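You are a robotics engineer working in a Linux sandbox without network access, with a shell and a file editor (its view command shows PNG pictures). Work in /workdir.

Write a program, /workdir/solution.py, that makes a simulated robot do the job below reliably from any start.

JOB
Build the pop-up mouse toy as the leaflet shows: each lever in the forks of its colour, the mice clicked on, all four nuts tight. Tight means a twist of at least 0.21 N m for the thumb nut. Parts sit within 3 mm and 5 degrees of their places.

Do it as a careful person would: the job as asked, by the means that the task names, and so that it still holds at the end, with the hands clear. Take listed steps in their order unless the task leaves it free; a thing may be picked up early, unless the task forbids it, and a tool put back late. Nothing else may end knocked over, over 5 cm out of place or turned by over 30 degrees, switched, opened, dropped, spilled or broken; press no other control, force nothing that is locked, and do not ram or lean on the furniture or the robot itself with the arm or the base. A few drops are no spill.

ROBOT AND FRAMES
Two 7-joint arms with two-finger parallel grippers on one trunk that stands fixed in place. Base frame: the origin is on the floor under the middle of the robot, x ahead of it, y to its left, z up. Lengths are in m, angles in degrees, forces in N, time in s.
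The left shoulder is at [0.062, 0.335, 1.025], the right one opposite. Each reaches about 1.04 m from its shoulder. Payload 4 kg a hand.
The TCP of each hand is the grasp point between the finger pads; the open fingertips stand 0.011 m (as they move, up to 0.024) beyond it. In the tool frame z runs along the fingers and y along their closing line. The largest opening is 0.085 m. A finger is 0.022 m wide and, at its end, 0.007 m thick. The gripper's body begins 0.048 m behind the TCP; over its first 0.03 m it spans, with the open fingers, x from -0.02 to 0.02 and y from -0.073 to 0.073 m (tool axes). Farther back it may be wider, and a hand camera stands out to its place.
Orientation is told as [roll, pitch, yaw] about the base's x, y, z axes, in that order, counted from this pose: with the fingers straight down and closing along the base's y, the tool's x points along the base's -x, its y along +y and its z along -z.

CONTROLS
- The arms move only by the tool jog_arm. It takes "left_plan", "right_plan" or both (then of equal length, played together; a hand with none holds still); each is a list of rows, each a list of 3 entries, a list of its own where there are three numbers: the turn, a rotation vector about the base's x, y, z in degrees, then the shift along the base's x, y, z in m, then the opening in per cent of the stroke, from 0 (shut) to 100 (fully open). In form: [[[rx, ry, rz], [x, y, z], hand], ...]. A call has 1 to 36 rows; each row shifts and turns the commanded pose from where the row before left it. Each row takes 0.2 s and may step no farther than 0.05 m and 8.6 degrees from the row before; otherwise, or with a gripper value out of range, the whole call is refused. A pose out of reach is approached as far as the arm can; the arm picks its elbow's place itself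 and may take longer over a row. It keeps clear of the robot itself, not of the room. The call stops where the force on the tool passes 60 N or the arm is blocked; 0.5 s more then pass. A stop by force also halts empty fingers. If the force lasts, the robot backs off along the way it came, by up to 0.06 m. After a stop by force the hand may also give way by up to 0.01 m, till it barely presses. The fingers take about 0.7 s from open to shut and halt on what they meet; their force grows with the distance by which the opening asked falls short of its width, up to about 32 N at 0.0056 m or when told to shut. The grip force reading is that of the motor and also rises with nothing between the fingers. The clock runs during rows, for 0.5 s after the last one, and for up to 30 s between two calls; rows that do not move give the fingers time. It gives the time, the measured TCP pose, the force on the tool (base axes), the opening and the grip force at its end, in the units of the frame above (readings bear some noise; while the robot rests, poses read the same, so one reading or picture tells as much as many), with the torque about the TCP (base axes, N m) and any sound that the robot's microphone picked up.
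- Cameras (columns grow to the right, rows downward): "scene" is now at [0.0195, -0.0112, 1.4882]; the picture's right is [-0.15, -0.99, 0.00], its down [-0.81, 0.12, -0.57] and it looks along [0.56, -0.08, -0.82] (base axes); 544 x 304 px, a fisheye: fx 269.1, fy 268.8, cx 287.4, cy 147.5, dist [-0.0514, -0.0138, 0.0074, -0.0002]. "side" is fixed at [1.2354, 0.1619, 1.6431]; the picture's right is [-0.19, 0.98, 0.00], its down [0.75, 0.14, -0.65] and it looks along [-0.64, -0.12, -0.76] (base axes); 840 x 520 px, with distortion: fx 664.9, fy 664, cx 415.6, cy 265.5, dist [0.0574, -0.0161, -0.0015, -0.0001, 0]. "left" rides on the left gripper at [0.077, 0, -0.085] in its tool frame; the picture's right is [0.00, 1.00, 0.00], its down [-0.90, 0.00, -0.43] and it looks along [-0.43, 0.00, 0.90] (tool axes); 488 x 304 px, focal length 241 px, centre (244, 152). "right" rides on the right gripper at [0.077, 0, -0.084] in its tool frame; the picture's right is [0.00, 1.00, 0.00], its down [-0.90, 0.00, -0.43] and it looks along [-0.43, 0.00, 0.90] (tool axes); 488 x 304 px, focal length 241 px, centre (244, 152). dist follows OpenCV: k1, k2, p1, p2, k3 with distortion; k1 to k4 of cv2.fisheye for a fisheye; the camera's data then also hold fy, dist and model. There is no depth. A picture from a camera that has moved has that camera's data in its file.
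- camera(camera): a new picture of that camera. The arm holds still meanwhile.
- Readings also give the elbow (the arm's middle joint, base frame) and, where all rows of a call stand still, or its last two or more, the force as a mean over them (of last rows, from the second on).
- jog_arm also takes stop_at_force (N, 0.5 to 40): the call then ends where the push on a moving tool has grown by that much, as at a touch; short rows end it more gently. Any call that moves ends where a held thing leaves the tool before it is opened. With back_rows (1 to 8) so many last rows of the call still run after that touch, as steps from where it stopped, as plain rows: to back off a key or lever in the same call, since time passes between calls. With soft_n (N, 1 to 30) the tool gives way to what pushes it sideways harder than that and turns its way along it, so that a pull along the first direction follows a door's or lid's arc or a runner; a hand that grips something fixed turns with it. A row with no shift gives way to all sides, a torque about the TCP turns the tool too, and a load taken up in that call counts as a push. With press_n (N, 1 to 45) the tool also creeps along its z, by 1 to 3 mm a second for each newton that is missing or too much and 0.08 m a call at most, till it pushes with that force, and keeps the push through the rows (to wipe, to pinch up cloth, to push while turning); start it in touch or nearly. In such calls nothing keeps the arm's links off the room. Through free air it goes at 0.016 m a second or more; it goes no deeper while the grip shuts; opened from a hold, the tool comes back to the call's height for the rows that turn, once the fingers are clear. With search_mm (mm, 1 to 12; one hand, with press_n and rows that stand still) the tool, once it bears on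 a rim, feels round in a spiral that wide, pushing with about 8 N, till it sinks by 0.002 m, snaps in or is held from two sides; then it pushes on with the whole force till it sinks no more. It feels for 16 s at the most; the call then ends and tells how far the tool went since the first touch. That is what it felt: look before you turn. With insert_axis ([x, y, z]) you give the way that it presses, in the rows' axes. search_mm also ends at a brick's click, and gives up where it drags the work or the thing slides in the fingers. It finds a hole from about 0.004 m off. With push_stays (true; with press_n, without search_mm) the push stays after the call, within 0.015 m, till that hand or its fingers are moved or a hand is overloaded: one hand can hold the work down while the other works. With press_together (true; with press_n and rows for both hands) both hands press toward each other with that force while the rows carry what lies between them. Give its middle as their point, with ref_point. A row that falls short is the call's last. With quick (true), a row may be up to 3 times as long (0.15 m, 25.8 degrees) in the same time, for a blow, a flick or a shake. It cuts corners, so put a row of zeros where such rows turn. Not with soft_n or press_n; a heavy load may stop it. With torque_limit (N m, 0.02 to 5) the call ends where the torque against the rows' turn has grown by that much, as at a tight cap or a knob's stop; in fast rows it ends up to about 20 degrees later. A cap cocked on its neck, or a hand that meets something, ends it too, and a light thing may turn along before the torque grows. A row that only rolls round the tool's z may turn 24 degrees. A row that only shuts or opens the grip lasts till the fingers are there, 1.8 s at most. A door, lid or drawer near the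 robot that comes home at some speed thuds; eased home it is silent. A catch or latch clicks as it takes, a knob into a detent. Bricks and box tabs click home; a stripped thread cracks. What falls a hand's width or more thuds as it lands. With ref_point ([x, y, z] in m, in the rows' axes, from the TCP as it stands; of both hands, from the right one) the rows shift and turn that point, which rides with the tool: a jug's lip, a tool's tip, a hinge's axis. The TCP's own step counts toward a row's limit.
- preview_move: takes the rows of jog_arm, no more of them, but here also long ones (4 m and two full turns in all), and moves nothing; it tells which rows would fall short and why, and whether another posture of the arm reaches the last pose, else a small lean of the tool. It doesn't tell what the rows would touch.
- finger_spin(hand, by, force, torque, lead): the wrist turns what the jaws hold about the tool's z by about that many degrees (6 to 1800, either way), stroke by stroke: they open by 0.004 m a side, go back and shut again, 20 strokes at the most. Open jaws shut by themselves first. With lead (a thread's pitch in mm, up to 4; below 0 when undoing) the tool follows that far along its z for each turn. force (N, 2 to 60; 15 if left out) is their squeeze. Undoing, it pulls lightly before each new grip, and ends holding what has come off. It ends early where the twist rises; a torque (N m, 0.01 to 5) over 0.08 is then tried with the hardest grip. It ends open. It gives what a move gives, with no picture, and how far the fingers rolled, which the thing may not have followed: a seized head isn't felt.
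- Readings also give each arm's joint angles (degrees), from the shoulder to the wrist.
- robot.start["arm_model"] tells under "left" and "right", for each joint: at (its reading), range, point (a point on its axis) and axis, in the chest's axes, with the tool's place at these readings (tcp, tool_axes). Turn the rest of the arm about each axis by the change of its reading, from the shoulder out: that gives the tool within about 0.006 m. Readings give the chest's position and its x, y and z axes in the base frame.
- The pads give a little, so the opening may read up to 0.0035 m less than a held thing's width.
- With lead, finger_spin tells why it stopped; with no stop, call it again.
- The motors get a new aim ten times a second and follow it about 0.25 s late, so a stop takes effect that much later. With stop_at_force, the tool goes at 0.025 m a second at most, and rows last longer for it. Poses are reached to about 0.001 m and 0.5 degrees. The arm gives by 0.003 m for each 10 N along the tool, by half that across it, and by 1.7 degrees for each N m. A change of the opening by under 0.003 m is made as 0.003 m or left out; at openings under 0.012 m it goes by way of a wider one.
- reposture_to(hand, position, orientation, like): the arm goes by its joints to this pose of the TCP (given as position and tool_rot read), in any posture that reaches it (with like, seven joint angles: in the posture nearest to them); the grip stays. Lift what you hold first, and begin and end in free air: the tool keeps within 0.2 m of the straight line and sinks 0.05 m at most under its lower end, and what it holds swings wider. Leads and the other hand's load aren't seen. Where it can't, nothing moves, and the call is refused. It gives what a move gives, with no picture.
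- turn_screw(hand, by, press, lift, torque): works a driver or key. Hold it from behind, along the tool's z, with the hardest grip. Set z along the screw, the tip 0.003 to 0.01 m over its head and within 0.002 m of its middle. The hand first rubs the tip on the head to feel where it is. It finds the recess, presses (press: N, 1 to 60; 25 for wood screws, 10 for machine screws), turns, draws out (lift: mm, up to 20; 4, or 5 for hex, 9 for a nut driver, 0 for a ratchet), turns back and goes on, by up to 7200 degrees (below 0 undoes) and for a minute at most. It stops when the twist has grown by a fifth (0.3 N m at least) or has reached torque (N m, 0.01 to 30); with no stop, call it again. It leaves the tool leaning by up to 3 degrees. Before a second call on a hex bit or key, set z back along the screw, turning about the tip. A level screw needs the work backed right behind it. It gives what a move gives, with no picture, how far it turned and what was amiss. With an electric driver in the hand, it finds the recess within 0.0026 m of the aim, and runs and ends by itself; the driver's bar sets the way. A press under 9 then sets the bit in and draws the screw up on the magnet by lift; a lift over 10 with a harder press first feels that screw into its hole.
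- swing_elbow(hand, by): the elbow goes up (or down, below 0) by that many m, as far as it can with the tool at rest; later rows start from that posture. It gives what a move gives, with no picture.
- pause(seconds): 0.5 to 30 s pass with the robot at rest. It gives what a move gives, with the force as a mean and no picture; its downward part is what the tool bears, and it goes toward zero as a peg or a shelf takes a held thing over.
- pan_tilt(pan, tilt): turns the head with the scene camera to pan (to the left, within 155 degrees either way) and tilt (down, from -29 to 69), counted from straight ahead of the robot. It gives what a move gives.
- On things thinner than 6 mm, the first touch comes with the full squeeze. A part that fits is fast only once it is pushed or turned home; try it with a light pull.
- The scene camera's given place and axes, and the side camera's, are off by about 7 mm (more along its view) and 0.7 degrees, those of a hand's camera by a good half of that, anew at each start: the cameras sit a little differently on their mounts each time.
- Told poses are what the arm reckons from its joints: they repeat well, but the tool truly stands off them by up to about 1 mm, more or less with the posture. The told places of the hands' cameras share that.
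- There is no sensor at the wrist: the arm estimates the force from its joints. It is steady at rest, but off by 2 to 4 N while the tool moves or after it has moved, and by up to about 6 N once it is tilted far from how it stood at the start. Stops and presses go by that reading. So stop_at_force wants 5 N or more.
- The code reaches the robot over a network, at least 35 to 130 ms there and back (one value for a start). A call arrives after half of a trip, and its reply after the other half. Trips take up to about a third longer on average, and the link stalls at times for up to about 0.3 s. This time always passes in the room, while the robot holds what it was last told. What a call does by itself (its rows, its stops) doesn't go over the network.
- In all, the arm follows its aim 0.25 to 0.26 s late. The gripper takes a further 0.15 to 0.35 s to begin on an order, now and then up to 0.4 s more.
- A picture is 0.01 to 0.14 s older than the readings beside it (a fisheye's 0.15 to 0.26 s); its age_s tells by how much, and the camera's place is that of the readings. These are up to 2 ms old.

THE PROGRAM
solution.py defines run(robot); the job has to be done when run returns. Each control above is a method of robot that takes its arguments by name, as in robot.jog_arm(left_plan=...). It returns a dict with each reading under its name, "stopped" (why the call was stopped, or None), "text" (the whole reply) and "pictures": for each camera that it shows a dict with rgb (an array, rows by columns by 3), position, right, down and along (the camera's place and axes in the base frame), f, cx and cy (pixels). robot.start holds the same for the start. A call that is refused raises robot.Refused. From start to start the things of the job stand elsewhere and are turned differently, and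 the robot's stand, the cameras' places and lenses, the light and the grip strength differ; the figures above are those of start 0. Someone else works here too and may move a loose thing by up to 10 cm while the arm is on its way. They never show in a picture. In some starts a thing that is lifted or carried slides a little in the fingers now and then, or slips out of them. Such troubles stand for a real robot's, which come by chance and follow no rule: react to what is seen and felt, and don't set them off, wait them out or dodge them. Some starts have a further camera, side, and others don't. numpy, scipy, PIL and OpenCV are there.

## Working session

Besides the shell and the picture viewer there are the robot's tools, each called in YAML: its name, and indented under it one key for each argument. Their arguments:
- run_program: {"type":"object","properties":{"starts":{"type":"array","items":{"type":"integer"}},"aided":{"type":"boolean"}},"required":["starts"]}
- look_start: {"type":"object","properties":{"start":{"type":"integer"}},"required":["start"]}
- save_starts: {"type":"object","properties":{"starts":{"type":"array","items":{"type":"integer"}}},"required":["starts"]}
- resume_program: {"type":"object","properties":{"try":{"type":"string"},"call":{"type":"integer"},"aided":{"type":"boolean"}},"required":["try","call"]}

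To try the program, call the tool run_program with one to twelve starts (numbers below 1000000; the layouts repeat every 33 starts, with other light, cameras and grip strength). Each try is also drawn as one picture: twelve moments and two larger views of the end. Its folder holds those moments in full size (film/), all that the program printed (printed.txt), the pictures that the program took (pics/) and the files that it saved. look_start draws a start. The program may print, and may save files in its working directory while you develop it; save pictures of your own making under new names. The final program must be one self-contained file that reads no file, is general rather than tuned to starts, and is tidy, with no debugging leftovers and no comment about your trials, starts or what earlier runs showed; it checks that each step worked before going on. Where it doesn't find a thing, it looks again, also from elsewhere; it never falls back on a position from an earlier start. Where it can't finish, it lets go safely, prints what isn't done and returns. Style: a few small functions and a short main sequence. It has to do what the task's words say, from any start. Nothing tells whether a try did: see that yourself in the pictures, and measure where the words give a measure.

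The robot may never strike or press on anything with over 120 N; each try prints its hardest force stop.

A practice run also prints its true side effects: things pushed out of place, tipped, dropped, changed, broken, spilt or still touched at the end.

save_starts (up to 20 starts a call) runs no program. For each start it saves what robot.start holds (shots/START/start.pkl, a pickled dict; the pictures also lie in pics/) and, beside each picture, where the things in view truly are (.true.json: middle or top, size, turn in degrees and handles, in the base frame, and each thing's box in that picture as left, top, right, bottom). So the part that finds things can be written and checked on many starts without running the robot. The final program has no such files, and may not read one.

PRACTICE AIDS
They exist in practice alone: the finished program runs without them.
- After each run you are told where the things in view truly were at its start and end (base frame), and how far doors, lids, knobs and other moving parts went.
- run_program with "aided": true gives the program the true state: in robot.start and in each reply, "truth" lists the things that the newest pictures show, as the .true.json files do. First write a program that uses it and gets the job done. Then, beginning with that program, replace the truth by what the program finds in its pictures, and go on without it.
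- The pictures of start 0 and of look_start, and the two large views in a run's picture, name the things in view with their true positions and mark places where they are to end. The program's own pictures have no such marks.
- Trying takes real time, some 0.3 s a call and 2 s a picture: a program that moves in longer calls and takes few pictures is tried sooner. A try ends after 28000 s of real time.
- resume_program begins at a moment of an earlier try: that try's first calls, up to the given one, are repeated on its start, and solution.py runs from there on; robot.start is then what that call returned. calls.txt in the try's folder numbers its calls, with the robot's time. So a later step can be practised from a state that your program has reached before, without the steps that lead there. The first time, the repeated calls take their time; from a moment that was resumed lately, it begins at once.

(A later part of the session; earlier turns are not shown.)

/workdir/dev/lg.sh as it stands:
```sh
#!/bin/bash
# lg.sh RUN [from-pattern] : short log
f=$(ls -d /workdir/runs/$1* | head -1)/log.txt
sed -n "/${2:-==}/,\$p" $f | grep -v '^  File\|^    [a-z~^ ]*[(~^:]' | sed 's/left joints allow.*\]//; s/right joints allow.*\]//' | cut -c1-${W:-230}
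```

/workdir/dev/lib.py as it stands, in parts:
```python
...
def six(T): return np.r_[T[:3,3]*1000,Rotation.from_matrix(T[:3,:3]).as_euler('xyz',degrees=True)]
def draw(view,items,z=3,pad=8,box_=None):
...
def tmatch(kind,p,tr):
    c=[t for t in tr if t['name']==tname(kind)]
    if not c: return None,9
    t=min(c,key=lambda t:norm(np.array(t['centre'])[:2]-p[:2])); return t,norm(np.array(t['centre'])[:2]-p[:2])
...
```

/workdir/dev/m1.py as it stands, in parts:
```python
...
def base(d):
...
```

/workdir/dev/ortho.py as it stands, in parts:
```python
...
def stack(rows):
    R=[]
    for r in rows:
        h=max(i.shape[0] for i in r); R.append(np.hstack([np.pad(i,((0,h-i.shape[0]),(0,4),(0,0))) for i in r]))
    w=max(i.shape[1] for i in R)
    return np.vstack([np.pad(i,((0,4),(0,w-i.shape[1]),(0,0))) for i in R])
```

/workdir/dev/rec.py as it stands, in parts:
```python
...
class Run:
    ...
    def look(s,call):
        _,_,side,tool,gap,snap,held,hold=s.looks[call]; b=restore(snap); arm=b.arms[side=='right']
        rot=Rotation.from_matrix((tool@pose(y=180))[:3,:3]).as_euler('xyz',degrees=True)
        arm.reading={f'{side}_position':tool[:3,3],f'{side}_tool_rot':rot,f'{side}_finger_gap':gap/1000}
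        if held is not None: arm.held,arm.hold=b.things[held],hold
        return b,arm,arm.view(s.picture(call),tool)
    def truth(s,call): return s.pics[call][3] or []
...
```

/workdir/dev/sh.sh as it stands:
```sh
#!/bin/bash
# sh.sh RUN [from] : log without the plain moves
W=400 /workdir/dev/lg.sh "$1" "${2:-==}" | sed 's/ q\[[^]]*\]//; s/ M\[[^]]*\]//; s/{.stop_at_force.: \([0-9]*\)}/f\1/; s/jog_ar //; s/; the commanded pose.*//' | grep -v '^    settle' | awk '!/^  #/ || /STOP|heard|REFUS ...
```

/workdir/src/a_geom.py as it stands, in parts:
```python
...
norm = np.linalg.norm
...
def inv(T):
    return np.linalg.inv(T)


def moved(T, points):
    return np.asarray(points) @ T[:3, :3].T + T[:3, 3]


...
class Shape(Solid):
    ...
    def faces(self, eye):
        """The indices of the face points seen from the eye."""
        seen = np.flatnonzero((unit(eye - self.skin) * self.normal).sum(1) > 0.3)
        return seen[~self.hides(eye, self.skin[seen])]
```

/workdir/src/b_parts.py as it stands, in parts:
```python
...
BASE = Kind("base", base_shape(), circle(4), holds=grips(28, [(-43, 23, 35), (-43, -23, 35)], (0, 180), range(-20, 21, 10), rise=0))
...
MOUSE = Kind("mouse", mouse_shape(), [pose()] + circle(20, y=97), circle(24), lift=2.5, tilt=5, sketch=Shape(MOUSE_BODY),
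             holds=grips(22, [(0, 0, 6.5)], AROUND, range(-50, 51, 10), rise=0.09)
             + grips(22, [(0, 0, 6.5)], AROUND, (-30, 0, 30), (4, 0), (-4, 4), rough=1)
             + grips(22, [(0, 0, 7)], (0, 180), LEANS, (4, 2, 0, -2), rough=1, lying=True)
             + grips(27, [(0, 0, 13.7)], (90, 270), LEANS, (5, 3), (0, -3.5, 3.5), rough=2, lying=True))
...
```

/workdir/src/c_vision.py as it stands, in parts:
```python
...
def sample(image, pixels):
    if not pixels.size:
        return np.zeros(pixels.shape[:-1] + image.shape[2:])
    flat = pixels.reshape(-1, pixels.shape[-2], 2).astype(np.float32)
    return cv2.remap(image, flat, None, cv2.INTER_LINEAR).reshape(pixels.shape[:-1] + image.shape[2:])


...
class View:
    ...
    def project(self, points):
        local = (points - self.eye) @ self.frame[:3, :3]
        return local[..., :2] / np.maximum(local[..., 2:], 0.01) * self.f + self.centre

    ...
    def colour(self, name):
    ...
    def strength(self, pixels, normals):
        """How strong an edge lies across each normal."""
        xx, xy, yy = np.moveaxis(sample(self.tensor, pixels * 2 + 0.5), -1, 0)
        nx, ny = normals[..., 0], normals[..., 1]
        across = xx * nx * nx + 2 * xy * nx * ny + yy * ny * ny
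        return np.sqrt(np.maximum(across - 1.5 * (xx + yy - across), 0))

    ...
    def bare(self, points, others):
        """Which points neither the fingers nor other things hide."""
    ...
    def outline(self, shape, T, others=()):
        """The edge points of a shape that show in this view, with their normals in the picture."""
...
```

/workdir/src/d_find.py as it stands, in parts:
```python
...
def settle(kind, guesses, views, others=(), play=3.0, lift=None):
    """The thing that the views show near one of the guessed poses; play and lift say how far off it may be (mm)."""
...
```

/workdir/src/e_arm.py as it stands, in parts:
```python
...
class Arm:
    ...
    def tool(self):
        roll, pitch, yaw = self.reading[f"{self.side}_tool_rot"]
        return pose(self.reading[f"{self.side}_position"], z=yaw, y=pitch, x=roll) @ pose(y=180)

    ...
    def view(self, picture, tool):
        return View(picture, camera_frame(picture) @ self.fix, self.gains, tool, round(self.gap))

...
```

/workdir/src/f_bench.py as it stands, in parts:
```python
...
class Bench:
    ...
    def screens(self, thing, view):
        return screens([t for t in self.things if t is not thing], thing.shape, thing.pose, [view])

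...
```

```bash
cd /workdir && export OMP_NUM_THREADS=1 OPENBLAS_NUM_THREADS=1; cat > dev/r1.py <<'E'
from rec import *
def parts(shape,T,view,others=()):
    P,n=view.outline(shape,T,others); g=view.strength(view.project(P),n); e=(g/(g+7)).sum()/(len(g)+5)
    k=shape.faces(moved(inv(T),view.eye)); k=k[view.bare(moved(T,shape.skin[k]),others)]
    o=f'edge {e:.2f}({len(g)})'
    for name in sorted(set(shape.colour[k])-{''}):
        q=view.project(moved(T,shape.skin[k][shape.colour[k]==name])); hsv=np.median(sample(view.hsv,q),0)
        o+=f' {name} {sample(view.colour(name),q).mean():.2f}({len(q)}) hsv{hsv.round(2)}'
    return o
if __name__=='__main__':
  r=Run('016_start137'); ims=[]
  for c in (209,):
    b,arm,v=r.look(c); p=min([t for t in b.loose if t.kind is MOUSE],key=lambda t:norm(t.middle-arm.tool[:3,3]))
    t,d=tmatch(MOUSE,p.middle,r.truth(c)); print(six(p.pose),t,arm.gains)
    s=settle(MOUSE,[p.pose],[v],b.screens(p,v),lift=1); print(six(s.pose),s.score,parts(s.shape,s.pose,v))
    ims.append(draw(v,[(s.shape,s.pose)],4,30))
  for c in (460,):
    b,arm,v=r.look(c); o=b.screens(b.base,v); s=settle(BASE,[b.base.pose],[v],o,play=2); print(s.score,parts(s.shape,s.pose,v,o))
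    ims.append(v.rgb[...,::-1].astype(np.uint8))
  cv2.imwrite('/tmp/a.png',stack(ims) if 0 else np.hstack([cv2.copyMakeBorder(i,0,max(j.shape[0] for j in ims)-i.shape[0],0,0,0) for i in ims]))
E
cd dev && python r1.py
```

```text
[520.94 296.85 756.15  -0.49  -0.24   0.  ] {'name': 'mouse head', 'centre': [0.52, 0.297, 0.768], 'size': [0.022, 0.022, 0.027], 'yaw': -90.0, 'tilt': 0, 'foot_top_z': [0.755, 0.782]} [0.92 1.01 1.1 ]
[520.64 297.07 756.37  -0.48   0.33  -0.18] 0.44810645340656585 edge 0.52(161) dark 1.00(8) hsv[174.23   0.25   0.24] grey 0.20(70) hsv[176.62   0.05   0.24] pink 0.18(23) hsv[44.26  0.21  0.31]
0.472931966298242 edge 0.53(853) blue 0.28(8) hsv[222.45   0.43   0.29] green 0.23(57) hsv[84.03  0.45  0.17] red 0.40(54) hsv[13.46  0.81  0.25] white 0.21(29) hsv[34.85  0.3   0.44] wood 0.58(704) hsv[36.39  0.39  0.49]
```

View /tmp/a.png

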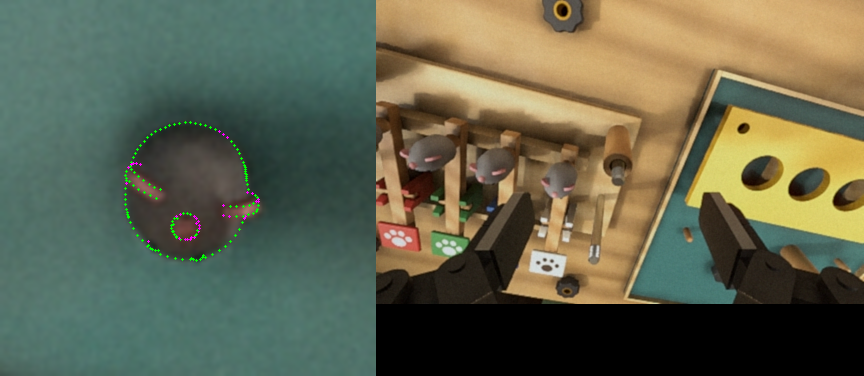

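```bash
cd /workdir && A=1 W=165 dev/sh.sh 016_start136 '== mouse on the white' | grep -v '^- \|^survey\|^over\|see_base\|see_mounted' | awk '/== survey/{s=1} /^== (make|mouse)/{s=0} !s' | sed 's/ t[0-9]* / /' | grep -v '^  #.*[0-9]  $' | cut -c1-160 | head -80
```

```text
== mouse on the white lever (state at call 258, t545)
plan 2.3s mouse left w22 pick [417.2 570.2 780.2 163.1 -28.6 -8.9] lean 33 put [468.0 321.2 778.9 180.0 50.0 -75.0] lean 50 final True
see_part mouse [436.5 558.4 765.0 -99.9 8.5 67.3] d[1.0 -0.9 0.0][-5.4 1.8 -2.4] err[0.0 0.3 2.6] yaw-131.7 tilt 99.8/103
plan 2.1s mouse left w22 pick [418.5 569.7 780.2 163.1 -28.6 -10.3] lean 33 put [468.0 321.2 778.9 180.0 50.0 -75.0] lean 50 final True
  #265 l 19  p[418.2 570.2 850.9] r[16.9 28.6 169.6] F[1.3 -0.5 -0.5] g0.0 STOP row 2 (left hand): the held thing left the tool 
!! set_down: Mishap stopped in row 2 (left hand): the held thing left the tool
!! build: Mishap stopped in row 2 (left hand): the held thing left the tool
== make_room (state at call 309, t628)
== mouse on the white lever (state at call 309, t628)
plan 2.9s mouse left w22 pick [423.5 561.5 779.9 163.1 -28.6 9.6] lean 33 put [468.0 321.2 778.9 180.0 50.0 -75.0] lean 50 final True
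see_part mouse [445.6 554.6 760.8 -82.4 -22.7 84.6] d[1.2 -2.4 -0.8][-7.7 -0.5 -0.2] err[-0.9 -0.8 1.5] yaw75.6 tilt 83.0/85
plan 3.4s mouse left w22 pick [438.8 554.9 782.5 180.0 0.0 -2.4] lean 0 put [515.6 417.7 788.0 180.0 -0.0 57.6] lean 0 final False
plan 2.8s mouse right w22 pick [507.0 404.1 782.9 180.0 -40.0 57.6] lean 40 put [428.0 4.9 775.5 180.0 40.0 90.0] lean 40 final True
see_part mouse [518.3 422.9 766.4 -92.9 -28.5 147.2] d[-0.9 -0.5 0.6][71.5 94.8 -8.8] err[-0.3 0.6 0.8] yaw116.2 tilt 92.6/103
plan 2.9s mouse right w22 pick [505.4 403.9 781.3 180.0 -40.0 55.8] lean 40 put [428.0 4.9 775.5 180.0 40.0 90.0] lean 40 final True
plan 1.0s mouse left w22 pick [428.0 -8.0 776.6 180.0 0.0 -45.0] lean 0 put [619.9 -4.6 826.2 -179.1 -0.1 34.6] lean 1 final True
see_part mouse [426.9 -0.2 750.1 -0.0 0.0 154.0] d[-1.1 7.8 0.0][0.0 0.0 -116.0] err[-1.1 0.7 0.7] yaw-0.0 tilt 0.0/0
plan 0.7s mouse right w22 pick [426.9 -0.3 776.6 180.0 -0.0 109.0] lean 0 put [619.9 -4.6 826.2 -179.9 0.9 -55.4] lean 1 final True
see_part mouse [427.7 -0.8 750.1 0.0 -0.0 153.6] d[0.9 -0.6 0.0][-0.0 0.0 -0.4] err[-0.3 0.2 0.7] yaw-0.4 tilt 0.0/0
plan 0.5s mouse right w22 pick [427.7 -0.8 776.6 -180.0 0.0 108.6] lean 0 put [619.9 -4.6 826.2 -179.9 0.9 -55.4] lean 1 final True
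see_held [619.0 -3.5 859.9 0.4 0.6 -10.2] d[-0.5 0.6 0.5][-0.2 0.1 0.2] score 0.63 err[0.1 0.4 0.5] yaw-0.2 tilt 0.7/1
see_held [622.1 -4.4 822.7 0.3 0.4 -10.8] d[-0.0 -0.1 -0.2][-0.1 0.3 -0.7] score 0.62 err[-0.8 0.6 0.4] yaw-0.8 tilt 0.5/0
  #346 r 12 f6 p[622.2 -4.6 835.4] r[-0.7 0.2 125.2] F[-0.6 -0.6 3.0] g22.1 STOP row 9 (right hand) touch 
  #348 r 14 f14 p[622.0 -5.0 832.5] r[-1.3 -0.3 124.8] F[-1.6 0.0 2.3] g22.1 STOP row 14 (right hand) touch 
  #355 r 3  p[619.7 -5.8 856.3] r[0.0 -0.2 125.3] F[-1.2 -1.2 3.4] g0.0 STOP row 3 (right hand): the held thing left the tool 
  #359 r 3  p[622.4 -4.0 851.7] r[-1.0 -0.2 125.3] F[-2.6 0.3 17.8] g0.0  heard: snap
misfit mouse on the white lever [-0.2 0.1 1.3 -2.3 1.1 -3.3] across 0.7 up 1.3 turn 3.9 fast False err[0.3 0.9 0.9] yaw-0.3 tilt 2.1/3
inspect mouse on the white lever False
misfit mouse on the white lever [-0.2 0.1 1.3 -2.3 1.1 -3.3] across 0.7 up 1.3 turn 3.9 fast False err[0.3 0.9 0.9] yaw-0.3 tilt 2.1/3
plan 1.2s mouse left w22 pick [622.6 -3.7 828.7 178.8 1.8 16.7] lean 2 put [622.2 -4.0 827.5 -179.8 -0.3 19.6] lean 0 final True
see_part mouse [619.5 -5.8 801.6 -2.3 1.2 -13.7] d[-2.4 -1.3 -0.7][-0.3 0.3 -0.3] err[-2.1 -0.3 0.2] yaw-0.7 tilt 2.6/3
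plan 0.8s mouse left w22 pick [620.3 -4.9 828.0 178.6 2.2 16.3] lean 3 put [622.2 -4.0 827.5 -179.8 -0.3 19.6] lean 0 final True
  #377 l 3  p[620.9 -3.2 858.3] r[-0.3 0.3 -160.6] F[-1.4 -0.6 -0.4] g0.0 STOP row 3 (left hand): the held thing left the tool 
misfit mouse on the white lever [0.3 0.0 1.2 0.1 0.6 4.5] across 0.8 up 1.2 turn 4.8 fast False err[-1.2 -1.1 1.5] yaw-0.7 tilt 1.3/0
inspect mouse on the white lever False
misfit mouse on the white lever [0.3 0.0 1.2 0.1 0.6 4.5] across 0.8 up 1.2 turn 4.8 fast False err[-1.2 -1.1 1.5] yaw-0.7 tilt 1.3/0
plan 0.7s mouse left w22 pick [621.0 -6.2 828.3 -178.9 0.7 24.3] lean 1 put [620.6 -5.4 827.1 -179.3 0.3 19.6] lean 1 final True
see_part mouse [620.1 -6.1 801.4 0.7 1.0 -5.7] d[-0.4 -0.2 -0.4][0.1 -0.1 -0.1] err[-1.7 -1.3 1.0] yaw-0.7 tilt 1.2/0
plan 0.8s mouse left w22 pick [620.6 -6.5 827.9 -178.9 0.6 24.3] lean 1 put [620.6 -5.4 827.1 -179.3 0.3 19.6] lean 1 final True
misfit mouse on the white lever [0.1 -2.2 1.5 -0.4 1.1 4.8] across 3.0 up 1.5 turn 5.2 fast False err[-1.7 -0.5 1.9] yaw-1.3 tilt 1.5/1
inspect mouse on the white lever False
!! build: Mishap the mouse on the white lever does not sit right
== make_room (state at call 448, t936)
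plan 3.3s mouse right w22 pick [620.4 -6.4 830.3 179.8 1.3 -17.8] lean 1 put [436.0 36.0 776.6 180.0 0.0 45.0] lean 0 final True
see_part mouse [622.0 -7.1 803.1 0.1 1.6 -4.7] d[2.2 -0.7 -0.6][0.0 0.3 -1.8] err[0.4 0.9 2.8] yaw-0.7 tilt 1.6/1
plan 0.9s mouse right w22 pick [622.8 -7.2 829.6 179.7 1.6 -19.7] lean 2 put [436.0 36.0 776.6 180.0 0.0 45.0] lean 0 final True
  #456 r 12 f6 p[436.0 36.6 800.4] r[0.0 0.1 -134.9] F[-1.5 0.8 1.2] g21.1 STOP row 5 (right hand) touch 
== mouse on the white lever (state at call 459, t989)
plan 0.9s mouse right w22 pick [436.0 36.0 776.6 180.0 0.0 45.0] lean 0 put [620.3 -4.6 825.3 -179.4 0.5 -25.2] lean 1 final True
see_part mouse [424.5 26.7 750.1 -0.0 -0.0 54.8] d[-11.5 -9.3 0.0][-0.0 -0.0 -5.2] err[-11.5 -9.3 -21.3] yaw-7.2 tilt 0.0/0
plan 0.8s mouse right w22 pick [424.5 26.7 776.6 180.0 -0.0 39.8] lean 0 put [620.3 -4.6 825.3 -179.4 0.5 -25.2] lean 1 final True
!! grip: Mishap the fingers missed the mouse
!! take: Mishap the fingers missed the mouse
!! build: Mishap the fingers missed the mouse
== make_room (state at call 509, t1064)
== mouse on the white lever (state at call 509, t1064)
!! build: Mishap no mouse is to be seen
== make_room (state at call 553, t1155)
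== mouse on the white lever (state at call 553, t1155)
!! build: Mishap no mouse is to be seen
== make_room (state at call 597, t1247)
== mouse on the white lever (state at call 597, t1247)
plan 5.5s mouse left w22 pick [358.1 -21.9 775.6 180.0 -0.0 38.5] lean 0 put [433.0 -2.6 783.0 180.0 -0.0 -81.5] lean 0 final False
see_part mouse [344.4 -17.3 764.3 -96.4 24.2 -143.5] d[-19.1 0.3 9.6][3.9 -47.2 84.8] err[-87.1 -66.8 -22.1] yaw169.5 tilt 95.9/0
plan 1.1s mouse right w22 pick [358.8 -35.0 778.6 180.0 40.0 -50.9] lean 40 put [501.6 400.9 780.5 180.0 -40.0 60.0] lean 40 final True
see_part mouse [358.9 -38.8 766.8 137.2 -48.4 144.3] d[14.5 -21.5 2.6][140.8 44.1 -59.0] err[-81.8 -65.8 -24.8] yaw97.3 tilt 119.1/0
plan 1.8s mouse right w22 pick [357.7 -17.1 777.3 180.0 40.0 93.2] lean 40 put [501.6 400.9 780.5 180.0 -40.0 60.0] lean 40 final True
see_part mouse [353.2 -21.0 767.6 -123.0 19.4 178.5] d[-5.7 17.7 0.7][-115.5 -14.7 48.2] err[-84.6 -71.5 -24.5] yaw131.5 tilt 120.9/0
plan 1.8s mouse left w22 pick [357.2 -42.2 777.7 180.0 40.0 -79.3] lean 40 put [456.9 -178.4 780.5 180.0 -40.0 30.0] lean 40 final True
!! see_part: Mishap the mouse is not where it was
!! take: Mishap the mouse is not where it was
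!! build: Mishap the mouse is not where it was
== make_room (state at call 651, t1376)
== mouse on the white lever (state at call 651, t1376)
plan 0.5s mouse left w22 pick [438.3 40.6 799.7 179.2 -2.0 2.0] lean 2 put [620.4 -4.6 825.5 -179.7 0.8 -55.2] lean 1 final True
see_part mouse [439.1 38.7 773.6 0.4 0.5 46.1] d[-0.1 -1.6 0.3][0.7 2.6 -0.9] err[-0.7 -0.3 2.2] yaw-0.9 tilt 0.7/0
plan 0.8s mouse left w22 pick [439.4 38.7 800.1 179.9 0.7 1.1] lean 1 put [620.4 -4.6 825.5 -179.7 0.8 -55.2] lean 1 final True
see_held [620.3 -4.1 859.4 0.5 0.4 -9.8] d[-0.1 -0.4 -0.6][-0.2 0.0 0.4] score 0.65 err[-0.7 -0.3 2.0] yaw-0.8 tilt 0.7/0
see_held [621.6 -3.4 822.4 0.5 -0.2 -8.2] d[0.1 -0.0 -0.0][-0.2 -0.1 0.1] score 0.63 err[-1.5 -0.5 1.1] yaw-0.2 tilt 0.5/1
!! inspect: Mishap the mouse on the white lever is not to be seen in its place
```

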